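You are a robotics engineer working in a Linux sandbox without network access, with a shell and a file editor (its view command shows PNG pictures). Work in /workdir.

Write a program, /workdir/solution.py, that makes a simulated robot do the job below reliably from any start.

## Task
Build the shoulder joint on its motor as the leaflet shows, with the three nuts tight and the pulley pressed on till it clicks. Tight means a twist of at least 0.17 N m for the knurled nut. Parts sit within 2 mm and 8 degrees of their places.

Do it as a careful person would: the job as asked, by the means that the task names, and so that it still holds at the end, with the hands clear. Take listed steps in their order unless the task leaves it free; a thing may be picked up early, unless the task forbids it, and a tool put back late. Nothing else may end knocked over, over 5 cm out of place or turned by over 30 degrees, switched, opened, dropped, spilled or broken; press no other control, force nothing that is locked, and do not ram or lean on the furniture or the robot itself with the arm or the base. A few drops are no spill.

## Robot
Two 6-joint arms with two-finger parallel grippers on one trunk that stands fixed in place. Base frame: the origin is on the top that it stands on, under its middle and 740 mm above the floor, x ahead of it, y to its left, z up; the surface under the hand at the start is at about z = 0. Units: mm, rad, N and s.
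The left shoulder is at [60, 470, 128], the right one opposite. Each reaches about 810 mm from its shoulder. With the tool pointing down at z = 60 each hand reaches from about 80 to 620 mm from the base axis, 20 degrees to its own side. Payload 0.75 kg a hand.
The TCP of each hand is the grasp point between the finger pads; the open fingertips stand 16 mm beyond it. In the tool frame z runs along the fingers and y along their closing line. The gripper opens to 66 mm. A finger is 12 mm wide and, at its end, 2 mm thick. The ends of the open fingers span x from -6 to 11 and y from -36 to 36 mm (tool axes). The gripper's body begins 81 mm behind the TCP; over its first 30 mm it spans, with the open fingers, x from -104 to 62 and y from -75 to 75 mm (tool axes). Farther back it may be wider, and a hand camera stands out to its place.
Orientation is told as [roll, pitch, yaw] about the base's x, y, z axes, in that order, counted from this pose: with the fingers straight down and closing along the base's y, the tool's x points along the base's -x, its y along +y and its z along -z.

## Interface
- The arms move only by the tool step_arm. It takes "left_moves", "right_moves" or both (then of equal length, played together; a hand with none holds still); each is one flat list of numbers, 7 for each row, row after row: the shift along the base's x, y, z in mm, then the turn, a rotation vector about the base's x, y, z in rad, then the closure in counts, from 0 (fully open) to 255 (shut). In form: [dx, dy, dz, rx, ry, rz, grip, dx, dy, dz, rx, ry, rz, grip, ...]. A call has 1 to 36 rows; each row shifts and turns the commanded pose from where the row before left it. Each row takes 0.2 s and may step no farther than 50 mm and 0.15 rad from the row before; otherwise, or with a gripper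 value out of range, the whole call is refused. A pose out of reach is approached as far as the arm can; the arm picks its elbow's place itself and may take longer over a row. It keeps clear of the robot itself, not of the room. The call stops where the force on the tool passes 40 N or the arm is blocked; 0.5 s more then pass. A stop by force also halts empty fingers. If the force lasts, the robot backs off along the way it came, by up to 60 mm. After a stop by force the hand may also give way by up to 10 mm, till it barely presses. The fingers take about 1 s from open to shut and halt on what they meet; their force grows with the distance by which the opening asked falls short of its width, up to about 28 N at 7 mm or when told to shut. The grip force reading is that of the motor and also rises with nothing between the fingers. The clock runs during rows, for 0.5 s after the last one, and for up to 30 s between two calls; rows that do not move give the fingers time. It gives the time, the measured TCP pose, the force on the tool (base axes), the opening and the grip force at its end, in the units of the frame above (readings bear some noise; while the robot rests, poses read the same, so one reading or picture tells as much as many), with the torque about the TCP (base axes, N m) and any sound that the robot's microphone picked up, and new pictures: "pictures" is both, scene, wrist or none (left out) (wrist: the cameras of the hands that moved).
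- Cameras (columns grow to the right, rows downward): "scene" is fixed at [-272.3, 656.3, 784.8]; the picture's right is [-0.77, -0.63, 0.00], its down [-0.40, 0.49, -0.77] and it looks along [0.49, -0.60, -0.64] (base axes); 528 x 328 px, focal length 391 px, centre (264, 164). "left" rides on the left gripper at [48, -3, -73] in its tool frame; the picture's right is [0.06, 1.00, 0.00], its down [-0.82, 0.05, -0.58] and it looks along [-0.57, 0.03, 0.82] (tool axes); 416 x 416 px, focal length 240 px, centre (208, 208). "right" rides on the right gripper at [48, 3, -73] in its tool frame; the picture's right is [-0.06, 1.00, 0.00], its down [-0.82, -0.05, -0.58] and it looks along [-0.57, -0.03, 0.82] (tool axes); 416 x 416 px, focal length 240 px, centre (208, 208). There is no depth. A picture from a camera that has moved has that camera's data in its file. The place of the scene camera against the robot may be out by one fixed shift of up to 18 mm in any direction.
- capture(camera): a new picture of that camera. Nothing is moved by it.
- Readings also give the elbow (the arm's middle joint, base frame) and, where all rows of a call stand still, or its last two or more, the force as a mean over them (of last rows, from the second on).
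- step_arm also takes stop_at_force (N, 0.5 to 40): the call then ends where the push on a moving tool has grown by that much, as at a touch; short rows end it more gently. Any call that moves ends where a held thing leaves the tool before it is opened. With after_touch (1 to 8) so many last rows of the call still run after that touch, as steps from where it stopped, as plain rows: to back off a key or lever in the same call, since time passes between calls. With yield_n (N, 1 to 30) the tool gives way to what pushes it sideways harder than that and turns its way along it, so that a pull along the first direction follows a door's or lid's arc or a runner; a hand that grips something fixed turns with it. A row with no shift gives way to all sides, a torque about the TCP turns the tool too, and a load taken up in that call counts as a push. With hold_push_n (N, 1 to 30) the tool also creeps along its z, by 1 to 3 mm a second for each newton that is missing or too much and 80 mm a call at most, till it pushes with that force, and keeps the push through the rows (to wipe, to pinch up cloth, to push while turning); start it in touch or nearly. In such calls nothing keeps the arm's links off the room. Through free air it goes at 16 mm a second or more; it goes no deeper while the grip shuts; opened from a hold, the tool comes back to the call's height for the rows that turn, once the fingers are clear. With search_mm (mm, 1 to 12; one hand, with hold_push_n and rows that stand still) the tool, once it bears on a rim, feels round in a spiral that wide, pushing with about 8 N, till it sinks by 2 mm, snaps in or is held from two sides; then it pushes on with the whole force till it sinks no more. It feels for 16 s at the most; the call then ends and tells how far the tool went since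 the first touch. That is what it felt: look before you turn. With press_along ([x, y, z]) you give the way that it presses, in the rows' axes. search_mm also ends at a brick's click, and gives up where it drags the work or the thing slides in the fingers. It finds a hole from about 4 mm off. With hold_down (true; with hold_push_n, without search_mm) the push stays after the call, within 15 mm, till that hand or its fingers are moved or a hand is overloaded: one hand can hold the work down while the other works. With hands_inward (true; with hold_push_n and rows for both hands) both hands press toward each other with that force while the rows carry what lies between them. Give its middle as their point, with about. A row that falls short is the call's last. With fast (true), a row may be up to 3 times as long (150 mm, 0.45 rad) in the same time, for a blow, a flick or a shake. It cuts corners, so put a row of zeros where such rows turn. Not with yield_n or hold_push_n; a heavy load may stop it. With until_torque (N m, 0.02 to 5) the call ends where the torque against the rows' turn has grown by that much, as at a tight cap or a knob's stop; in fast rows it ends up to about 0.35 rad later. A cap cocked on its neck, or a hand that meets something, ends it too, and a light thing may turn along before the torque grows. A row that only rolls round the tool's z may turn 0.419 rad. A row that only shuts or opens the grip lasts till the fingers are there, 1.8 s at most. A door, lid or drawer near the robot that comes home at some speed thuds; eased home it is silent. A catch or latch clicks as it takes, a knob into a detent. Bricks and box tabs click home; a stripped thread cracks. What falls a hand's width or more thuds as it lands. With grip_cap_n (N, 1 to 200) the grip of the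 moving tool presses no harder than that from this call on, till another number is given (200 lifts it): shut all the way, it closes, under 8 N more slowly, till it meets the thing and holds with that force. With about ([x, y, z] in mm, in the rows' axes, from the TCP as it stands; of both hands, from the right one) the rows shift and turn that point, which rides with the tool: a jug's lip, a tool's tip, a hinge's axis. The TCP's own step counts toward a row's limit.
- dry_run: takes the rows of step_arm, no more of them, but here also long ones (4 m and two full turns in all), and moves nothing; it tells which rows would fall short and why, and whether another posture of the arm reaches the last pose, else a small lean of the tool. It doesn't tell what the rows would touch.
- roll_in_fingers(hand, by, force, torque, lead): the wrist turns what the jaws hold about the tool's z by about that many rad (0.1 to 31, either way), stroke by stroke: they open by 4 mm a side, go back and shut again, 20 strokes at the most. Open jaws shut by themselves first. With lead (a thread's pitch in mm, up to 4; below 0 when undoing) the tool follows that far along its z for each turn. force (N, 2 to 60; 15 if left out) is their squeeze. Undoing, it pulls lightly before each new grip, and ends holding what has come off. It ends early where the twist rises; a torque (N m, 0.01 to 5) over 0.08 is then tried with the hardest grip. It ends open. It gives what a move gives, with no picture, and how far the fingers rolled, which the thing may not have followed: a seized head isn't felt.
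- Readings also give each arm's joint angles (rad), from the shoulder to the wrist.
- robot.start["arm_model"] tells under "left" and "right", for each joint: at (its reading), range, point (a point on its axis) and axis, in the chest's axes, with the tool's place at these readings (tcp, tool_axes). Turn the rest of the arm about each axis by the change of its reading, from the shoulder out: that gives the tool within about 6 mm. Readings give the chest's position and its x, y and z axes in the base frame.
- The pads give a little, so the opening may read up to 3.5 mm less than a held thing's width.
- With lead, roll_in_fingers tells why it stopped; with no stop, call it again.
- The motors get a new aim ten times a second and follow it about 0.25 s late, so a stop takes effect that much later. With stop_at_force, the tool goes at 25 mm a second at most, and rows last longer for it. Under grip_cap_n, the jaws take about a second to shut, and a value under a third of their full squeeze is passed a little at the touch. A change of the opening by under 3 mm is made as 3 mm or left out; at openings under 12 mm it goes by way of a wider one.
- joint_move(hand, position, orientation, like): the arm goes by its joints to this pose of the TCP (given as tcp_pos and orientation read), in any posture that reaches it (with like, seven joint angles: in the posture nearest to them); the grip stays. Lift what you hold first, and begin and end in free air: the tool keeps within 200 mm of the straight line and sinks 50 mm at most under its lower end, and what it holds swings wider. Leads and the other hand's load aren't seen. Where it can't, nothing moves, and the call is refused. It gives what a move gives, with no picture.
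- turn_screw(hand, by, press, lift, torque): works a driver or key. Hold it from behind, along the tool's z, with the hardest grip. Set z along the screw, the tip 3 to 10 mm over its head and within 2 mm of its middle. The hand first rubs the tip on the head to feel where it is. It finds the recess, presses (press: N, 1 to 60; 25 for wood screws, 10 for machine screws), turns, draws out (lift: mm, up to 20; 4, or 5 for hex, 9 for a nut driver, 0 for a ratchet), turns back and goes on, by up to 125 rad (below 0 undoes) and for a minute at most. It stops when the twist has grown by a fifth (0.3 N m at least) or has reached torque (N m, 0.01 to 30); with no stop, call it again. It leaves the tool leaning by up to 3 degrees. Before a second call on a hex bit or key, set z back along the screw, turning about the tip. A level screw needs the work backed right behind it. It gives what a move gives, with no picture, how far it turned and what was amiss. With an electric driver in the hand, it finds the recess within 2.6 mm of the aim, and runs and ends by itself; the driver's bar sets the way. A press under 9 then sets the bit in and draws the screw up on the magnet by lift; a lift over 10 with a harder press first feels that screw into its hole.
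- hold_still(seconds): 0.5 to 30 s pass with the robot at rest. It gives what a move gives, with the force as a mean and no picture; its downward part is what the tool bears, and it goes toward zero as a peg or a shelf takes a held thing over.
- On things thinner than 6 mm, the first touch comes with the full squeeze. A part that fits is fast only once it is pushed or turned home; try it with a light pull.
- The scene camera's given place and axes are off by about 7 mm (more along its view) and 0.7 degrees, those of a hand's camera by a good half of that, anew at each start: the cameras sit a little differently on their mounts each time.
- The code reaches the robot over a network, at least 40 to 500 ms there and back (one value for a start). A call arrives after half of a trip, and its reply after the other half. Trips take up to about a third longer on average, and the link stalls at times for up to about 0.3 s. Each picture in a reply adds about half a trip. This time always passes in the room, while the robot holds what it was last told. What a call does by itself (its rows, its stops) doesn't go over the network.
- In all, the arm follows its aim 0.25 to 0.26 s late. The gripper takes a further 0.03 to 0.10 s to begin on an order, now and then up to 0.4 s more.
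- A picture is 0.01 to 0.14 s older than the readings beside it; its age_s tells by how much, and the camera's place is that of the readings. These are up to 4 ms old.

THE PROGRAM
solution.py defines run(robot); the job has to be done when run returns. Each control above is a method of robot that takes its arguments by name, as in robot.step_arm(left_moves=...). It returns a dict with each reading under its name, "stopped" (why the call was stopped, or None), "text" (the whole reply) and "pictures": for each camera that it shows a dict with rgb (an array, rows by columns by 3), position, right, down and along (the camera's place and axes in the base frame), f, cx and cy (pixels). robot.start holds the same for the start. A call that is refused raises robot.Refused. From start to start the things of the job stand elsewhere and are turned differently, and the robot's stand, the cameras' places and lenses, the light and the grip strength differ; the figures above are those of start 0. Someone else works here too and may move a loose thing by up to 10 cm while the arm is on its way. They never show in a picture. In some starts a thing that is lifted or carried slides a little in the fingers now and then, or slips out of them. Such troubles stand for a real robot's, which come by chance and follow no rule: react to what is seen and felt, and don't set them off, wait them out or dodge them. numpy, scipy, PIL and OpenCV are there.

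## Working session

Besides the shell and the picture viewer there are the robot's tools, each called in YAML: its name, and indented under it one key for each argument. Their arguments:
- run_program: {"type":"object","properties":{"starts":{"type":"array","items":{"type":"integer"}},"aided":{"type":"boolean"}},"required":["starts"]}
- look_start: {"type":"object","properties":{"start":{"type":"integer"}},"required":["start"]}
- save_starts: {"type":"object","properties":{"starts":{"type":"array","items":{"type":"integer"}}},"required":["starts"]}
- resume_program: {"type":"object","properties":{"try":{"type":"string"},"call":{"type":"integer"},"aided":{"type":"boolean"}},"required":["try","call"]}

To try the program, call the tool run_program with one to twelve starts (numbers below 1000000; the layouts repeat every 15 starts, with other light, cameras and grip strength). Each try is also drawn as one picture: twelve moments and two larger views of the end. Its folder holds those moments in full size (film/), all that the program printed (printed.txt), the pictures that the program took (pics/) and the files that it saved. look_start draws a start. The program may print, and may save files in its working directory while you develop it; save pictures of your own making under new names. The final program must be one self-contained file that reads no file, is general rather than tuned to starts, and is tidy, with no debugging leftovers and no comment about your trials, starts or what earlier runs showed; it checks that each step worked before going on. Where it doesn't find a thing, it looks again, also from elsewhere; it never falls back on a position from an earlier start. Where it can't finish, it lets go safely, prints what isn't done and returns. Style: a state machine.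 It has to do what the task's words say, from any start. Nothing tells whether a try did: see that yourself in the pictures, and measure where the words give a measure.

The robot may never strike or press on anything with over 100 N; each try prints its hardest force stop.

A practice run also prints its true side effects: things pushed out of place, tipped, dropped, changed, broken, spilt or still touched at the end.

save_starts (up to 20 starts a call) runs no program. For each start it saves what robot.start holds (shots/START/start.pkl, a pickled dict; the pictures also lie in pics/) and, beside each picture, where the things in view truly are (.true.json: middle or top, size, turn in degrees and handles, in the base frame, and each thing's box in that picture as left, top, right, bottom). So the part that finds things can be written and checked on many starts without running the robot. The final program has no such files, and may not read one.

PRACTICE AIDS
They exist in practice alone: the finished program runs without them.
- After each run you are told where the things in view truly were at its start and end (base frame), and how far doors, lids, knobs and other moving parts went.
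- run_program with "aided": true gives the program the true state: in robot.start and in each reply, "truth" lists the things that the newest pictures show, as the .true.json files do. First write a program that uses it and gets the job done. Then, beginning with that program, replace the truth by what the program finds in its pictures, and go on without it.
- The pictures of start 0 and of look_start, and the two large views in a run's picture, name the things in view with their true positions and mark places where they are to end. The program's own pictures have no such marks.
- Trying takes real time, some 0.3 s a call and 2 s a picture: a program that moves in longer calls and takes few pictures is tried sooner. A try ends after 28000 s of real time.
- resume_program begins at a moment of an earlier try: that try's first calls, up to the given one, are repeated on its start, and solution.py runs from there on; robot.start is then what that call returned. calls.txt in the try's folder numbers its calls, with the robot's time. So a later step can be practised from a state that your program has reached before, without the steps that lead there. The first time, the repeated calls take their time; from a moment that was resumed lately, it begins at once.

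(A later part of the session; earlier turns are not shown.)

```bash
cd /workdir/dev; cat src/80_job.py devhooks.py res.py x1.py v.py build.sh
```

```text
# ---------------------------------------------------------------- the job, as a state machine

SURVEY = ((270, 90), (60, 170), (290, 280), (110, 290))
HOVER = 45.
CRUISE = 135.


class Job:
    """Each state is a method that does one thing, checks it and returns the next state."""

    def __init__(self, robot):
        self.robot = robot
        self.arms = {hand: Arm(robot, hand) for hand in ('left', 'right')}
        self.arm = None
        self.todo, self.done = list(STEPS), []
        self.part = self.grip = self.held = self.seat = None
        self.tries = 0

    @property
    def step(self):
        return self.todo[0]

    @property
    def kind(self):
        return self.step.kind

    def assembly(self):
        shape = motor_shape()
        for step in self.done:
            shape.add(step.kind.shape, step.seat)
        return shape

    def obstacles(self):
        shape = Shape().solid(68, 0, PLATE, *self.arm.motor[:2, 3]).add(self.assembly(), self.arm.motor, edges=False)
        for item in self.arm.stock:
            if item is not self.part:
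                shape.add(item.kind.shape, item.pose, edges=False)
        return shape

    def travel(self, goal, look=True):
        hang = 0 if self.held is None else max(0, self.kind.bite)
        self.arm.move(*route(self.arm, goal, CRUISE + hang), look=look)

    def rest_pose(self, arm):
        side = np.sign(arm.shoulder[1])
        return hanging((250, side * 300, 220), -side * .73)

    def use(self, hand):
        if self.arm is not self.arms[hand]:
            if self.arm is not None:
                self.travel(self.rest_pose(self.arm), look=False)
            self.arm = self.arms[hand]

    def look_at_motor(self, picture):
        shape, motor = self.assembly(), self.arm.motor
        fit = picture.fit(shape, motor, (2, 2, .7, .004, .004, .02))
        if fit.score < .55:
            fit = picture.fit(shape, picture.slide(shape, motor, 30), (10, 10, .7, .004, .004, .1))
        debug('motor', score=fit.score, cnt=fit.count, d=diff(inv(motor) @ fit.pose))
        if fit.score < .45:
            raise Trouble('the motor is not where it was')
        return fit.pose

    def look_at_held(self, picture):
        kind, tool = self.kind, self.arm.pose
        spread = (1, 1, .8, .01, .01, .03 if kind.period and kind is not HUB else .001)
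        fit = picture.fit(kind.shape, tool @ self.held, spread)
        debug('held', score=fit.score, cnt=fit.count, d=diff(inv(self.held) @ inv(tool) @ fit.pose), gap=self.arm.gap)
        if fit.score < .5:
            raise Trouble(f'the {kind.name} is not in the fingers')
        self.held = inv(tool) @ fit.pose
        picture.in_front = [(kind.shape, fit.pose)]

    # ---- states

    def start(self):
        for arm in self.arms.values():
            T = self.rest_pose(arm)
            arm.take(self.robot.joint_move(hand=arm.hand, position=T[:3, 3].tolist(), orientation=[0., 0., float(yaw_of(T))]))
            arm.aim = T
        return self.next_part

    def next_part(self):
        if not self.todo:
            return self.finish
        self.use(self.kind.hand)
        if self.arm.motor is None:
            calibrate(self.arm)
            return self.survey
        return self.choose

    def survey(self):
        arm = self.arm
        arm.stock = []
        for x, y in SURVEY:
            at = np.array([x, y * np.sign(arm.shoulder[1]), 0.])
            self.travel(arm.viewpoint(at, 310, 0, .12, -110))
            take_stock(arm, arm.picture(), KINDS, at, 210)
        debug('stock', items=[(s.kind.name, *map(int, s.at[:2])) for s in arm.stock])
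        return self.choose

    def choose(self):
        """Picks one of the parts seen, and the grip that suits both its place and its seat."""
        arm, kind = self.arm, self.kind
        parts = [item for item in arm.stock if item.kind is kind]
        if not parts:
            raise Trouble(f'no {kind.name} was found')
        self.part = max(parts, key=lambda item: item.at[0] - abs(item.at[1]))
        if kind is HUB and not hasattr(self.part, 'turned'):
            return self.find_pins
        obstacles, seat = self.obstacles(), raised(arm.motor @ self.step.seat, self.step.above)
        grips = kind.grips or [(turn, *kind.middle[:2]) for turn in np.arange(0, kind.period or .1, PI / 18)]
        options = []
        for lean in (0, .07, .14, .21) if kind.rest == 0 and kind.grips is None else (0,):
            for grip in grips[:2] if kind.grips else grips:
                held = in_hand(kind, *grip, lean)
                takes = [(awkwardness(arm, T @ inv(held), kind.width + 9, obstacles), k) for k, T in enumerate(twins(kind, self.part.pose))]
                puts = [(awkwardness(arm, T @ inv(held), kind.width + 4, obstacles), k) for k, T in enumerate(twins(kind, seat))]
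                options += [(cost + min(puts)[0] + 200 * lean, k, min(puts)[1], held) for cost, k in takes]
        options.sort(key=lambda option: option[0])
        for cost, take, put, held in options[:40]:
            tool = twins(kind, self.part.pose)[take] @ inv(held)
            if cost < 200 and arm.reaches(*route(arm, raised(tool, HOVER), CRUISE), tool):
                self.grip, self.seat = held, twins(kind, self.step.seat)[put]
                self.part.pose = twins(kind, self.part.pose)[take]
                debug('choose', kind=kind.name, cost=cost, at=self.part.at, roll=wrap(yaw_of(tool) - arm.heading(tool[:3, 3])), lean=tilt_of(held))
                return self.approach
        raise Trouble(f'the {kind.name} cannot be reached')

    def find_pins(self):
        """Looks under the hub's flange from the side to see how its pins stand."""
        arm, part = self.arm, self.part
        views = [hanging(part.at + polar(-62, turn, 62), turn) for turn in np.arange(24) * PI / 12]
        obstacles = self.obstacles()
        views.sort(key=lambda T: awkwardness(arm, T, 66, obstacles))
        view = next(T for T in views if arm.reaches(*route(arm, T, CRUISE)))
        self.travel(view)
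        picture = arm.picture()
        pose = fit_standing(picture, HUB, part.at).pose
        turn, margin = pin_turn(picture, pose)
        debug('pins', turn=np.degrees(turn), margin=margin)
        part.pose, part.turned = upright(pose[:3, 3], turn), True
        return self.choose

    def refit(self, picture):
        """Where the chosen part now stands, if it is still there."""
        kind, pose = self.kind, self.part.pose
        spread = (4, 4, .8, .003, .003, .05 if kind.period and kind is not HUB else .001)
        fit = picture.fit(kind.shape, picture.slide(kind.shape, pose, 12), spread, upright((*pose[:2, 3], kind.rest), yaw_of(pose)))
        debug('refit', score=fit.score, cnt=fit.count, d=diff(inv(pose) @ fit.pose), z=fit.pose[2, 3])
        if fit.score > .55:
            self.part.pose = upright(fit.pose[:3, 3], yaw_of(fit.pose))
        return fit.score > .55

    def approach(self):
        arm = self.arm
        arm.counts = 0
        self.travel(raised(self.part.pose @ inv(self.grip), HOVER))
        picture = arm.picture()
        if self.refit(picture):
            return self.take
        arm.stock.remove(self.part)
        take_stock(arm, picture, [self.kind], self.part.at, 130)
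        return self.choose if any(item.kind is self.kind for item in arm.stock) else self.survey

    def take(self):
        arm, kind = self.arm, self.kind
        arm.grip(kind.width + 9)
        arm.move(self.part.pose @ inv(self.grip), look=True)
        if not self.refit(arm.picture()):
            arm.move(raised(arm.pose, HOVER))
            return self.approach
        arm.settle(self.part.pose @ inv(self.grip), np.array([PAD_MIDDLE, 0, 12]), .7, .02)
        held = inv(arm.pose) @ self.part.pose
        arm.grip(0)
        debug('take', gap=arm.gap, force=arm.reply[arm.hand + '_gripper_force'], off=app(held, kind.middle) - app(self.grip, kind.middle))
        self.held = frame((0, (app(self.grip, kind.middle) - app(held, kind.middle))[1], 0)) @ held
        arm.stock.remove(self.part)
        arm.move(raised(arm.pose, 12), raised(arm.pose, HOVER), look=True, free=False)
        self.look_at_held(arm.picture())
        return self.carry

    def tool_at(self, point):
        """The tool pose that has the held part upright, turned as on its seat, at a point of the motor."""
        return self.target @ frame(point, self.seat[:3, :3]) @ inv(self.held)

    def carry(self):
        self.target = self.arm.motor
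        self.travel(self.tool_at(self.step.gates[0] + (0, 0, 14)))
        picture = self.arm.picture()
        self.look_at_held(picture)
        self.target = self.look_at_motor(picture)
        return self.insert

    def where(self):
        """The held part's origin in the motor's frame."""
        return (inv(self.target) @ self.arm.pose @ self.held)[:3, 3]

    def insert(self):
        arm, step, kind = self.arm, self.step, self.kind
        for gate in step.gates:
            arm.move(self.tool_at(gate + (0, 0, 3)), look=gate is step.gates[0], free=gate is step.gates[0])
            if gate is step.gates[0]:
                picture = arm.picture()
                self.look_at_held(picture)
                self.target = self.look_at_motor(picture)
            lower = np.zeros(6)
            lower[1] = 1 / norm((arm.pose[:3, 3] - arm.shoulder)[:2])
            hover = arm.chain(arm.joints(self.tool_at(gate), arm.q) - 2.5 * lower + arm.zero)[0]
            arm.settle(hover, self.held[:3, 3], .25, .005 if kind.period else 1.)
            debug('hover', off=self.where() - gate)
            arm.nudge([lower * depth for depth in (1.5, 3, 4.5, 6.5)])
            debug('plunge', off=self.where() - gate, F=arm.reply[arm.hand + '_ft_force'])
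            if self.where()[2] > gate[2] - 2 and not self.wiggle(gate[2] - 2, lower):
                arm.move(self.tool_at(step.gates[0] + (0, 0, 8)), free=False)
                self.tries += 1
                if self.tries > 3:
                    raise Trouble(f'the {kind.name} does not go on')
                return self.insert
        bottom = step.seat[:3, 3] + (0, 0, step.above)
        while self.where()[2] > bottom[2] + .7:
            before = self.where()[2]
            arm.move(self.tool_at((*bottom[:2], max(before - 7, bottom[2] - (2 if not step.above else 0)))), free=False)
            debug('down', off=self.where() - bottom, F=arm.reply[arm.hand + '_ft_force'])
            if before - self.where()[2] < 1 and (self.where()[2] < bottom[2] + 2 or not self.wiggle(before - 2, lower)):
                break
        return self.release

    def wiggle(self, height, lower):
        """Circles the part on what it rests on, pressing lightly, till it sinks below this height."""
        arm = self.arm
        for radius in (1.5, 3):
            steps = arm.fine_steps(self.held[:3, 3])
            turn = .012 * radius * bool(self.kind.period)
            path = [(radius * np.sin(k * PI / 32) * np.cos(k * PI / 4), radius * np.sin(k * PI / 32) * np.sin(k * PI / 4), 0, turn * np.sin(k * PI / 8)) for k in range(33)]
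            arm.nudge([4 * lower + steps @ p * [0, 0, 0, 1, 1, 1] for p in path])
            debug('wiggle', at=self.where(), F=arm.reply[arm.hand + '_ft_force'])
            if self.where()[2] < height:
                return True
        return False

    def release(self):
        arm = self.arm
        arm.nudge([np.zeros(6)])
        arm.grip(self.kind.width + 5)
        self.held = None
        arm.move(raised(arm.pose, 15), raised(arm.pose, HOVER), free=False)
        arm.counts = 0
        return self.check

    def check(self):
        picture, step = self.arm.picture(), self.step
        self.done.append(step)
        motor = self.look_at_motor(picture)
        self.done.pop()
        picture.in_front = [(self.assembly(), motor)]
        fit = picture.fit(step.kind.shape, motor @ step.seat, (.4, .4, 3, .01, .01, .02))
        debug('check', score=fit.score, cnt=fit.count, d=diff(inv(motor @ step.seat) @ fit.pose))
        self.done.append(self.todo.pop(0))
        self.tries = 0
        return self.next_part

    def finish(self):
        self.travel(self.rest_pose(self.arm), look=False)


# ---- development only
import pickle as _pickle, time as _time, base64 as _b64, zlib as _zlib, traceback as _tb
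LOG = []; NOTES = []; LINES = []; BASE = [0]; STATES = {}
class Proxy:
    def __init__(s, r): s._r = r; s.start = r.start; s.Refused = r.Refused
    def __getattr__(s, name):
        f = getattr(s._r, name)
        def g(**k):
            rep = f(**k)
            LOG.append(dict(n=BASE[0] + len(LOG) + 1, name=name, args=k, reply={a: b for a, b in rep.items() if a != 'pictures'}, pics=list(rep.get('pictures') or [])))
            extra = [l for l in rep['text'].split('\n') if not l.startswith(('left_', 'right_', 't:', 'chest', 'left joints allow', 'right joints allow', 'every row', 'hardest press', 'stops so far'))and l.strip()]
            if extra: LINES.append('    %d %s says: %s' % (LOG[-1]['n'], name, ' | '.join(extra)[:400]))
            return rep
        return g
def note(tag, **k): NOTES.append(dict(tag=tag, n=BASE[0] + len(LOG), **k))
def _f(v):
    if isinstance(v, (float, np.floating)): return '%.2f' % v
    if isinstance(v, np.ndarray) and v.shape == (6,): v = v * [1, 1, 1, 57.3, 57.3, 57.3]
    if isinstance(v, np.ndarray): return '[' + ' '.join('%.2f' % x for x in v.ravel()) + ']'
    return str(v)
def debug(tag, **k):
    note(tag, **k); LINES.append('  %d %s ' % (BASE[0] + len(LOG), tag) + ' '.join('%s=%s' % (a, _f(b)) for a, b in k.items()))
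def dump():
    _pickle.dump(dict(log=LOG, notes=NOTES, states=STATES), open('log.pkl', 'wb')); open('trace.txt', 'w').write('\n'.join(LINES) + '\n')
_picture = Arm.picture
def _lpicture(s, *a, **k):
    p = _picture(s, *a, **k)
    note('pic', hand=s.hand, q=s.q, gap=s.gap, pose=p.pose, zero=s.zero, mount=s.mount, f=p.f); return p
Arm.picture = _lpicture
np.set_printoptions(precision=2, suppress=True, linewidth=200)
def _plain(v):
    if isinstance(v, Kind): return ('K', KINDS.index(v))
    if isinstance(v, Step): return ('S', STEPS.index(v))
    if isinstance(v, Sighting): return ('G', {a: _plain(b) for a, b in vars(v).items()})
    if isinstance(v, list): return ('L', [_plain(x) for x in v])
    return ('V', v)
def _rich(v):
    t, x = v
    if t == 'G': o = Sighting.__new__(Sighting); o.__dict__.update({a: _rich(b) for a, b in x.items()}); return o
    return KINDS[x] if t == 'K' else STEPS[x] if t == 'S' else [_rich(y) for y in x] if t == 'L' else x
def snapshot(job, state):
    d = dict(state=state, hand=job.arm and job.arm.hand, job={a: _plain(b) for a, b in vars(job).items() if a not in ('robot', 'arms', 'arm') and not callable(b)},
             arms={h: {a: _plain(b) for a, b in vars(m).items() if a not in ('robot', 'reply')} for h, m in job.arms.items()})
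    STATES[BASE[0] + len(LOG), state] = _pickle.dumps(d)
def restore(robot, blob, n):
    d = _pickle.loads(_zlib.decompress(_b64.b64decode(blob))); BASE[0] = n
    class R0: pass
    init = Arm.__init__; Arm.__init__ = lambda s, r, h: None
    job = Job(robot); Arm.__init__ = init
    job.__dict__.update({a: _rich(b) for a, b in d['job'].items()})
    for h, m in d['arms'].items():
        a = job.arms[h]; a.__dict__.update({k: _rich(b) for k, b in m.items()}); a.robot = robot; a.reply = {'pictures': {}}
        if job.part is not None: a.stock = [job.part if s.kind is job.part.kind and np.allclose(s.pose, job.part.pose) else s for s in a.stock]
    job.arm = job.arms.get(d['hand'])
    return job, getattr(job, d['state'])
RESUME = None; STOP = 99
def run(robot):
    robot = Proxy(robot); t0 = _time.time()
    if RESUME: job, state = restore(robot, *RESUME)
    else: job = Job(robot); state = job.start
    try:
        while state and len(job.done) < STOP:
            LINES.append('%d %s %s t=%s' % (BASE[0] + len(LOG), state.__name__.upper(), job.todo[0].kind.name if job.todo else '', next((l['reply']['t'] for l in LOG[::-1] if 't' in l['reply']), 0)))
            snapshot(job, state.__name__)
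            state = job.advance(state) if hasattr(job, 'advance') else state()
    except Exception as e:
        LINES.append(_tb.format_exc()); print('EXC', repr(e))
    finally:
        print('done', len(job.done), 'real', int(_time.time() - t0)); dump()
"""res.py RUN CALL STATE [STOP] -> builds solution.py that resumes there; res.py STOP -> builds one from the start"""
import sys,glob,pickle,zlib,base64,os
a=sys.argv[1:]
if len(a)<3: t='STOP = %s\n'%(a[0] if a else 99)
else:
    st=pickle.load(open(sorted(glob.glob(f'/workdir/runs/{a[0]}*'))[0]+'/log.pkl','rb'))['states']
    t='RESUME = (%r, %s)\nSTOP = %s\n'%(base64.b64encode(zlib.compress(st[int(a[1]),a[2]])),a[1],a[3] if len(a)>3 else 99)
open('/workdir/dev/_cfg.py','w').write(t);os.system('/workdir/dev/build.sh _cfg.py '+os.environ.get('X',''))
def _insert(self):
    arm, step, kind = self.arm, self.step, self.kind
    base = self.seat.copy(); sgn = -1 if kind is ORANGE_DISC else 1
    def look():
        picture = arm.picture(); tool = arm.pose
        fit = picture.fit(kind.shape, tool @ self.held, (1, 1, .8, .05, .05, .03)); debug('held', score=fit.score, d=diff(inv(self.held) @ inv(tool) @ fit.pose))
        self.held = inv(tool) @ fit.pose; picture.in_front = [(kind.shape, fit.pose)]; self.target = self.look_at_motor(picture)
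    for trial, (ex, ey) in enumerate(((0, 0), (0, .5), (0, -.5), (.4, .3), (-.4, -.3), (0, 0))):
        self.seat = frame((0, 0, 0), rot([0, sgn * .07, 0])) @ base
        mid = step.seat[:3, 3] * [1, 1, 0] + (ex, ey, 0); gate = mid + (-sgn * .8, 0, 22.07)
        arm.move(self.tool_at(gate + (0, 0, 3)), look=True, free=trial == 0); look()
        lower = np.zeros(6); lower[1] = 1 / norm((arm.pose[:3, 3] - arm.shoulder)[:2])
        hover = arm.chain(arm.joints(self.tool_at(gate), arm.q) - 2 * lower + arm.zero)[0]
        arm.settle(hover, self.held[:3, 3], .3, .005); debug('hover', off=self.where() - mid, e=(ex, ey))
        def go(x, y, dz):
            steps = arm.fine_steps(self.held[:3, 3]); w = self.where(); d = self.target[:3, :3] @ np.array([mid[0] + x - w[0], mid[1] + y - w[1], 0])
            side = steps @ [*d[:2], 0, 0]; down = steps @ [0, 0, -dz, 0]
            arm.nudge([side * .5 + .2 * down, side + .4 * down, side + .7 * down, side + down]); debug('go', x=x, off=self.where() - mid, F=arm.reply['right_ft_force'])
        arm.nudge([lower * d for d in (1, 2, 3.2)]); debug('plunge', off=self.where() - mid)
        for k in range(6):
            go(sgn * 1.5 * (-1) ** k, 0, 2)
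            if self.where()[2] < 17.5: break
        look()
        if self.where()[2] < 17.5 and trial == 5: break
        arm.move(raised(arm.pose, 27 - self.where()[2]), free=False)
    else: raise Trouble('no')
    self.seat = frame((0, 0, 0), rot([0, sgn * .04, 0])) @ base
    for z in (14, 10.5): arm.move(self.tool_at(mid + (0, 0, z)), free=False); debug('down', off=self.where() - mid)
    for k in range(8):
        go(sgn * 1.2 * (-1) ** k, 0, 2)
        if self.where()[2] < 5.5: break
    look()
    return self.release
Job.insert = _insert; _insert.__name__ = 'insert'
"""v.py RUN n1 n2 ... [scale=2] : shows pictures of these calls"""
from ld import *
import sys
o=dict(a.split('=') for a in sys.argv[2:] if '=' in a);R=Run(sys.argv[1]);ims=[]
for a in sys.argv[2:]:
    if '=' in a: continue
    p=R.pic(int(a));h=float(o.get('half',0))
    ims.append(draw(p,[],int(o.get('scale',2)),app(p.tool,(4,0,float(o.get('z',20)))) if h else None,h))
sheet(ims,int(o.get('cols',2)))
#!/bin/bash
cd /workdir/dev; cat src/*.py > lib.py
if [ -z "$1" ]; then cp lib.py ../solution.py; else cat lib.py devhooks.py "$@" > ../solution.py; fi
python3 -c "import ast;ast.parse(open('/workdir/solution.py').read())"
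```

```bash
cd /workdir; ls runs start0 start0/pics shots | head -80; cat dev/ld.py dev/pf.py
```

```text
runs:
002_start1
003_start0
004_start0
005_start0
005_start4
005_start8
006_start1
006_start4
006_start8
007_start0
007_start4
007_start8
008_start8
009_start8
010_start8
011_start0
011_start7
012_start0
013_start0
014_start0
015_start0

shots:
0
1
10
11
12
13
14
2
3
4
5
6
7
8
9

start0:
pics

start0/pics:
000_left.json
000_left.png
000_right.json
000_right.png
000_scene.json
000_scene.png
from lib import *
import pickle,glob,json,time
from PIL import Image
np.set_printoptions(precision=2,suppress=True,linewidth=220)
class Run:
    def __init__(s,name):
        s.dir=sorted(glob.glob(f'/workdir/runs/{name}*'))[0];d=pickle.load(open(s.dir+'/log.pkl','rb'));s.log,s.notes=d['log'],d['notes']
        fs=sorted(glob.glob(s.dir+'/pics/*.png'),key=lambda f:int(f.split('/')[-1].split('_')[0]));s.file={}
        for h in('left','right','scene'):
            ns=[l['n'] for l in s.log if h in l['pics']];f=[x for x in fs if x.endswith(h+'.png')]
            if ns: s.file.update({(n,h):x for n,x in zip(ns,f[len(f)-len(ns):])})
    def tags(s,tag,**k): return [n for n in s.notes if n['tag']==tag and all(n.get(a)==b for a,b in k.items())]
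    def pic(s,n,masked=True):
        note=[x for x in s.tags('pic') if x['n']==n][-1]
        p=Picture(dict(rgb=np.array(Image.open(s.file[n,note['hand']]).convert('RGB')),f=note['f'],cx=208,cy=208),note['pose']);p.note=note;p.n=n
        p.tool=note['pose']@inv(note['mount'])
        for side in(-1,1)*masked: p.hide(app(p.tool,np.vstack([finger_corners(note['gap'],side,h) for h in(0,74)])))
        return p
def draw(p,items=(),scale=3,at=None,half=70,mask=False):
    im=np.clip(p.image,0,255).astype(np.uint8)
    if mask: im=np.where(p.hidden[...,None]>0,im//2+np.array([0,0,90],np.uint8),im)
    im=cv2.resize(im,None,fx=scale,fy=scale,interpolation=cv2.INTER_CUBIC)
    for shape,T in items:
        P,uv,n=p.outline(shape,T)
        if len(P)==0: continue
        d,w=p.nearest_edges(uv,n,.8);w=w*np.exp(-(d/.85)**2)
        for q,k in zip(uv,w): im[tuple(np.round((q+.5)*scale-.5).astype(int)[::-1])]=(255*(1-k),255*k,0)
    if at is not None:
        u,v=np.round(p.project(np.array(at,float))*scale).astype(int);h=int(half*scale);im=np.pad(im,((h,h),(h,h),(0,0)));u=int(np.clip(u,0,416*scale));v=int(np.clip(v,0,416*scale));im=im[v:v+2*h,u:u+2*h]
    im=np.ascontiguousarray(im[::-1,::-1]);cv2.putText(im,str(getattr(p,'n','')),(3,14),0,.5,(255,255,0));return im
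def sheet(ims,cols,fn='/workdir/tmp/m.png'):
    ims=list(ims);h=max(i.shape[0] for i in ims);w=max(i.shape[1] for i in ims);ims=[np.pad(i,((0,h-i.shape[0]),(0,w-i.shape[1]),(0,0))) for i in ims]
    while len(ims)%cols: ims.append(np.zeros_like(ims[0]))
    cv2.imwrite(fn,np.vstack([np.hstack(ims[i:i+cols]) for i in range(0,len(ims),cols)])[...,::-1])
from ld import *
def pfit(make,par,groups,prior={},iters=10,zs=1.,show=None,start=4):
    """groups: list of (pictures, pose). Fits shape parameters, one pose a group and a small camera error a picture."""
    keys=list(par);v=np.array([par[k] for k in keys],float);v0=v.copy();K=len(keys)
    poses=[T for _,T in groups];z0=[T[2,3] for T in poses];views=[(g,p) for g,(ps,_) in enumerate(groups) for p in ps];cam=np.zeros((len(views),6))
    for it in range(iters):
        N=K+6*len(groups)+6*len(views);H=np.zeros((N,N));b=np.zeros(N);sc=[]
        for i,k in enumerate(keys): w=1/prior.get(k,3)**2;H[i,i]+=w;b[i]-=w*(v[i]-v0[i])
        for g,T in enumerate(poses):
            sl=slice(K+6*g,K+6*g+6);W=np.diag(1/np.array([20,20,zs,.004,.004,1])**2);H[sl,sl]+=W;b[sl]-=W@diff(inv(upright((*T[:2,3],z0[g]),yaw_of(T)))@T)
        S=make(**dict(zip(keys,v)));Sd=[make(**dict(zip(keys,v+1e-4*e))) for e in np.eye(K)];reach=max(.8,start*.7**it)
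        for k,(g,p) in enumerate(views):
            T=poses[g]@bump(cam[k]);P,uv,n=p.outline(S,T);sg=slice(K+6*g,K+6*g+6);sv=slice(K+6*len(groups)+6*k,K+6*len(groups)+6*k+6)
            W=np.diag(1/np.array([.3,.3,.2,.002,.002,.002])**2);H[sv,sv]+=W;b[sv]-=W@cam[k]
            if len(P)<10: continue
            eye=app(inv(T),p.pose[:3,3]);A0=S.all_edges(eye)[0]
            from scipy.spatial import cKDTree
            j=cKDTree(A0).query(P)[1];d,w=p.nearest_edges(uv,n,reach);sc.append((w*np.exp(-(d/.85)**2)).mean());w=w/(1+(d/(.6*reach))**2)**2
            L=p.leverage(T,P,n);A=np.zeros((len(P),N));A[:,sg]=L;A[:,sv]=L
            for i in range(K):
                A1=Sd[i].all_edges(eye)[0]
                if len(A1)==len(A0): A[:,i]=(L[:,:3]*(A1-A0)[j]).sum(1)/1e-4
            H+=A.T@(A*w[:,None]);b+=A.T@(w*d)
        x=np.linalg.solve(H,b);v+=x[:K];poses=[T@bump(x[K+6*g:K+6*g+6]) for g,T in enumerate(poses)];cam+=x[K+6*len(groups):].reshape(-1,6)
    sd=np.sqrt(np.diag(np.linalg.inv(H)))
    print(', '.join('%s=%.2f(%.2f)'%t for t in zip(keys,v,sd)),'| dz',np.array([T[2,3] for T in poses])-z0,'yaw',np.degrees([yaw_of(T) for T in poses]),'scores',np.array(sc))
    return S,[(p,poses[g]@bump(cam[k])) for k,(g,p) in enumerate(views)]
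def locate(ps,shape,at,yaws,reach=60):
    best=Fit(None)
    for yaw in yaws:
        T=upright(at,yaw);T=ps[0].slide(shape,T,reach);c=ps[0].pose[:3,3];T[:3,3]=c+(T[:3,3]-c)*(at[2]-c[2])/(T[2,3]-c[2])
        f=ps[0].fit(shape,T,(5,5,1,.003,.003,.3));best=max(best,f,key=lambda f:f.score)
    T=best.pose;T[2,3]=at[2];return T
def groups(runs,name,shape,yaws,z):
    G=[]
    for R in runs:
        C=[n for n in R.tags('close') if name in n['name']]
        if C: ps=[R.pic(n['n']) for n in C];G.append((ps,locate(ps,shape,np.r_[C[0]['at'][:2],z],yaws)))
    return G
def tube(r,h,bore,ch=0): return Shape().post(r,0,h-ch).ring(r,0).ring(r,h-ch).ring(bore,h)
def cam(e,r,h,bore,flat,m0,m1,mw,mz):
    a=np.arccos(flat/bore);w=bore*np.sin(a)
    s=Shape().post(r,0,h,e).ring(r,0,e).ring(r,h,e).ring(bore,h,start=-PI/2+a,end=1.5*PI-a)
    s.line((-w,-flat,h),(-mw-.3,-flat,h),2).line((w,-flat,h),(mw+.3,-flat,h),2)
    return s.line((-mw,-m0,h+mz),(-mw,-m1,h+mz),10).line((mw,-m0,h+mz),(mw,-m1,h+mz),10).line((-mw,-m1,h+mz),(mw,-m1,h+mz),3)
def lobes(R,rr,e,n=220):
    t=np.arange(n)*2*PI/n;c=R*np.exp(1j*t)-e*np.exp(6j*t);d=1j*(R*np.exp(1j*t)-6*e*np.exp(6j*t));d/=abs(d);c=c+1j*d*rr
    return np.c_[c.real,c.imag,0*t],np.c_[d.real,d.imag,0*t]
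def disc(rr,e,h,bore,rh,hr,ha):
    P,D=lobes(35,rr,e);s=Shape().curve(P+[0,0,h],D).ring(bore,h)
    for k in range(5): x,y,_=polar(rh,ha+k*2*PI/5);s.ring(hr,h,x,y)
    return s
def hub(rf,z0,z1,rs,z2,rt,z3,c2,c3,rp,pr,pz):
    s=Shape().post(rf,z0,z1).ring(rf,z0).ring(rf,z1).post(rs,z1,z2-c2).ring(rs,z1).ring(rs-c2,z2).post(rt,z2,z3-c3).ring(rt,z2).ring(rt-c3,z3)
    for k in range(5): x,y,_=polar(rp,k*2*PI/5);s.post(pr,pz,z0,x,y).ring(pr,pz,x,y)
    return s
```

View /workdir/start0/pics/000_scene.png

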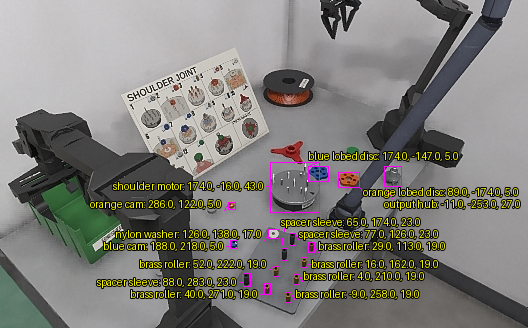

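```bash
cd /workdir; ls runs/015_start0 runs/014_start0 | head -40; cat runs/015_start0/trace.txt | head -150; ls pics tmp | head -60
```

```text
runs/014_start0:
calls.txt
film
film.png
log.pkl
pics
printed.txt
solution.py
trace.txt

runs/015_start0:
calls.txt
film
film.png
log.pkl
pics
printed.txt
solution.py
trace.txt
230 INSERT orange disc t=0
  231 held score=0.83 d=[0.00 0.06 0.14 0.06 0.13 -0.00]
  231 motor score=0.72 cnt=941 d=[-0.03 -0.48 -0.08 -0.03 0.02 0.08]
  243 hover off=[-0.64 0.17 24.08] e=(0, 0)
  244 plunge off=[-0.85 0.38 21.31]
  245 go x=-1.50 off=[-0.32 0.27 18.18] F=[-1.1, -5.1, 0.7]
  246 go x=1.50 off=[0.93 0.21 16.58] F=[-0.6, -1.5, 1.7]
  247 held score=0.87 d=[0.02 0.08 0.16 0.26 -0.04 -0.12]
  247 motor score=0.72 cnt=1049 d=[-0.05 -0.65 0.28 -0.02 0.07 0.07]
  249 held score=0.86 d=[-0.01 0.00 -0.04 0.03 0.08 0.01]
  249 motor score=0.74 cnt=984 d=[-0.28 -0.59 0.07 -0.10 0.06 0.07]
  255 hover off=[0.44 0.07 24.26] e=(0, 0.5)
  256 plunge off=[0.31 0.41 21.48]
  257 go x=-1.50 off=[-0.73 0.33 19.74] F=[-0.4, 0.2, 2.9]
  258 go x=1.50 off=[0.08 0.61 19.80] F=[-1.6, -3.1, 3.9]
  259 go x=-1.50 off=[-0.49 0.28 19.77] F=[-0.3, -3.0, 6.5]
  260 go x=1.50 off=[0.12 0.97 19.50] F=[-1.4, -5.8, 3.3]
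  261 go x=-1.50 off=[-0.45 0.53 19.69] F=[0.1, 0.2, 7.5]
  262 go x=1.50 off=[0.27 1.21 19.52] F=[0.5, -0.1, 4.8]
  263 held score=0.86 d=[0.01 -0.03 -0.03 -0.19 -0.02 -0.01]
  263 motor score=0.72 cnt=989 d=[-0.17 -0.55 0.11 -0.07 0.01 0.10]
  265 held score=0.86 d=[0.00 0.02 0.04 0.07 -0.04 -0.01]
  265 motor score=0.73 cnt=1020 d=[-0.13 -0.50 0.13 -0.02 0.09 0.08]
  270 hover off=[0.65 0.16 23.63] e=(0, -0.5)
  271 plunge off=[0.64 0.06 21.83]
  272 go x=-1.50 off=[-0.99 0.37 20.52] F=[-0.2, 0.8, 2.6]
  273 go x=1.50 off=[0.77 0.46 19.52] F=[0.3, 5.6, 6.0]
  274 go x=-1.50 off=[0.11 0.72 18.66] F=[0.7, 3.5, 7.6]
  275 go x=1.50 off=[0.92 0.27 16.59] F=[-0.8, -0.9, 0.2]
  276 held score=0.87 d=[0.02 0.20 0.14 1.95 -0.08 -0.15]
  276 motor score=0.72 cnt=1065 d=[-0.11 -0.50 0.02 0.05 0.03 0.08]
  278 held score=0.85 d=[-0.02 0.01 -0.01 0.08 0.06 -0.03]
  278 motor score=0.70 cnt=995 d=[-0.12 -0.63 0.10 -0.03 -0.00 0.12]
  286 hover off=[0.31 0.07 23.61] e=(0.4, 0.3)
  287 plunge off=[1.22 0.95 20.77]
  288 go x=-1.50 off=[0.07 0.14 19.92] F=[-1.3, 0.3, 7.0]
  289 go x=1.50 off=[1.15 0.29 19.96] F=[-1.4, -1.5, 3.9]
  290 go x=-1.50 off=[-0.36 0.84 19.68] F=[-1.0, -5.8, 3.6]
  291 go x=1.50 off=[0.92 0.29 19.64] F=[-0.5, -0.1, 5.6]
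  292 go x=-1.50 off=[0.59 0.28 19.63] F=[-2.3, -6.8, 4.7]
  293 go x=1.50 off=[1.66 0.01 19.68] F=[-1.4, -3.8, 4.9]
  294 held score=0.86 d=[0.02 -0.02 0.01 -0.22 -0.06 -0.00]
  294 motor score=0.72 cnt=1030 d=[-0.19 -0.67 -0.13 0.02 0.02 0.08]
  296 held score=0.84 d=[-0.01 0.02 0.04 0.05 0.06 -0.01]
  296 motor score=0.71 cnt=1005 d=[-0.11 -0.82 0.14 -0.02 0.02 0.09]
  308 hover off=[0.62 1.07 23.46] e=(-0.4, -0.3)
  309 plunge off=[1.78 1.05 19.94]
  310 go x=-1.50 off=[-0.04 1.54 19.85] F=[0.1, 1.0, 6.9]
  311 go x=1.50 off=[0.26 1.18 19.87] F=[0.3, 5.1, 6.6]
  312 go x=-1.50 off=[-0.30 1.40 19.83] F=[0.5, 2.6, 8.7]
  313 go x=1.50 off=[0.42 1.13 19.85] F=[0.8, 1.8, 5.2]
  314 go x=-1.50 off=[-0.23 1.26 19.91] F=[0.0, 1.7, 8.5]
  315 go x=1.50 off=[0.63 1.13 19.85] F=[0.8, 1.1, 5.2]
  316 held score=0.85 d=[0.02 -0.03 -0.04 -0.21 -0.11 -0.04]
  316 motor score=0.72 cnt=1017 d=[-0.14 -0.68 0.03 -0.07 -0.00 0.10]
  318 held score=0.86 d=[-0.02 -0.01 0.02 -0.06 0.14 0.02]
  318 motor score=0.73 cnt=1000 d=[-0.00 -0.40 0.19 0.01 -0.06 0.09]
  330 hover off=[1.58 -0.61 23.07] e=(0, 0)
  331 plunge off=[3.22 -0.44 20.03]
  332 go x=-1.50 off=[-0.27 -0.07 17.26] F=[0.0, 0.8, 2.5]
  333 held score=0.86 d=[-0.01 0.11 -0.03 1.36 -0.03 -0.08]
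  333 motor score=0.72 cnt=1054 d=[-0.09 -0.84 -0.04 -0.07 -0.02 0.09]
  334 down off=[1.16 -0.24 13.63]
  335 down off=[-0.47 0.22 10.49]
  336 go x=-1.20 off=[-0.19 0.09 8.89] F=[0.7, 1.6, 3.8]
  337 go x=1.20 off=[0.59 0.68 8.10] F=[-0.1, -1.1, 2.9]
  338 go x=-1.20 off=[0.16 0.80 7.77] F=[0.3, 0.1, 4.6]
  339 go x=1.20 off=[0.39 0.82 7.69] F=[-0.7, -2.8, 4.6]
  340 go x=-1.20 off=[0.27 0.88 7.67] F=[0.1, 0.6, 7.8]
  341 go x=1.20 off=[0.36 0.78 7.58] F=[0.1, 1.9, 5.5]
  342 go x=-1.20 off=[0.27 0.88 7.57] F=[0.4, 2.8, 9.3]
  343 go x=1.20 off=[0.41 0.76 7.65] F=[-0.3, -0.5, 4.5]
  344 held score=0.88 d=[0.03 0.01 0.03 0.03 -0.10 0.02]
  344 motor score=0.72 cnt=1106 d=[-0.27 -0.88 0.41 -0.08 0.04 0.15]
344 RELEASE orange disc t=575.9
347 CHECK orange disc t=580.1
  348 motor score=0.64 cnt=1807 d=[0.07 -0.41 -0.04 -0.02 0.05 0.08]
  348 check score=0.92 cnt=355 d=[0.48 0.50 -0.68 -0.06 0.01 1.72]
pics:

tmp:
all.png
fit5.pkl
fit6.pkl
m.png
m1.png
m2.png
m3.png
s0.png
```

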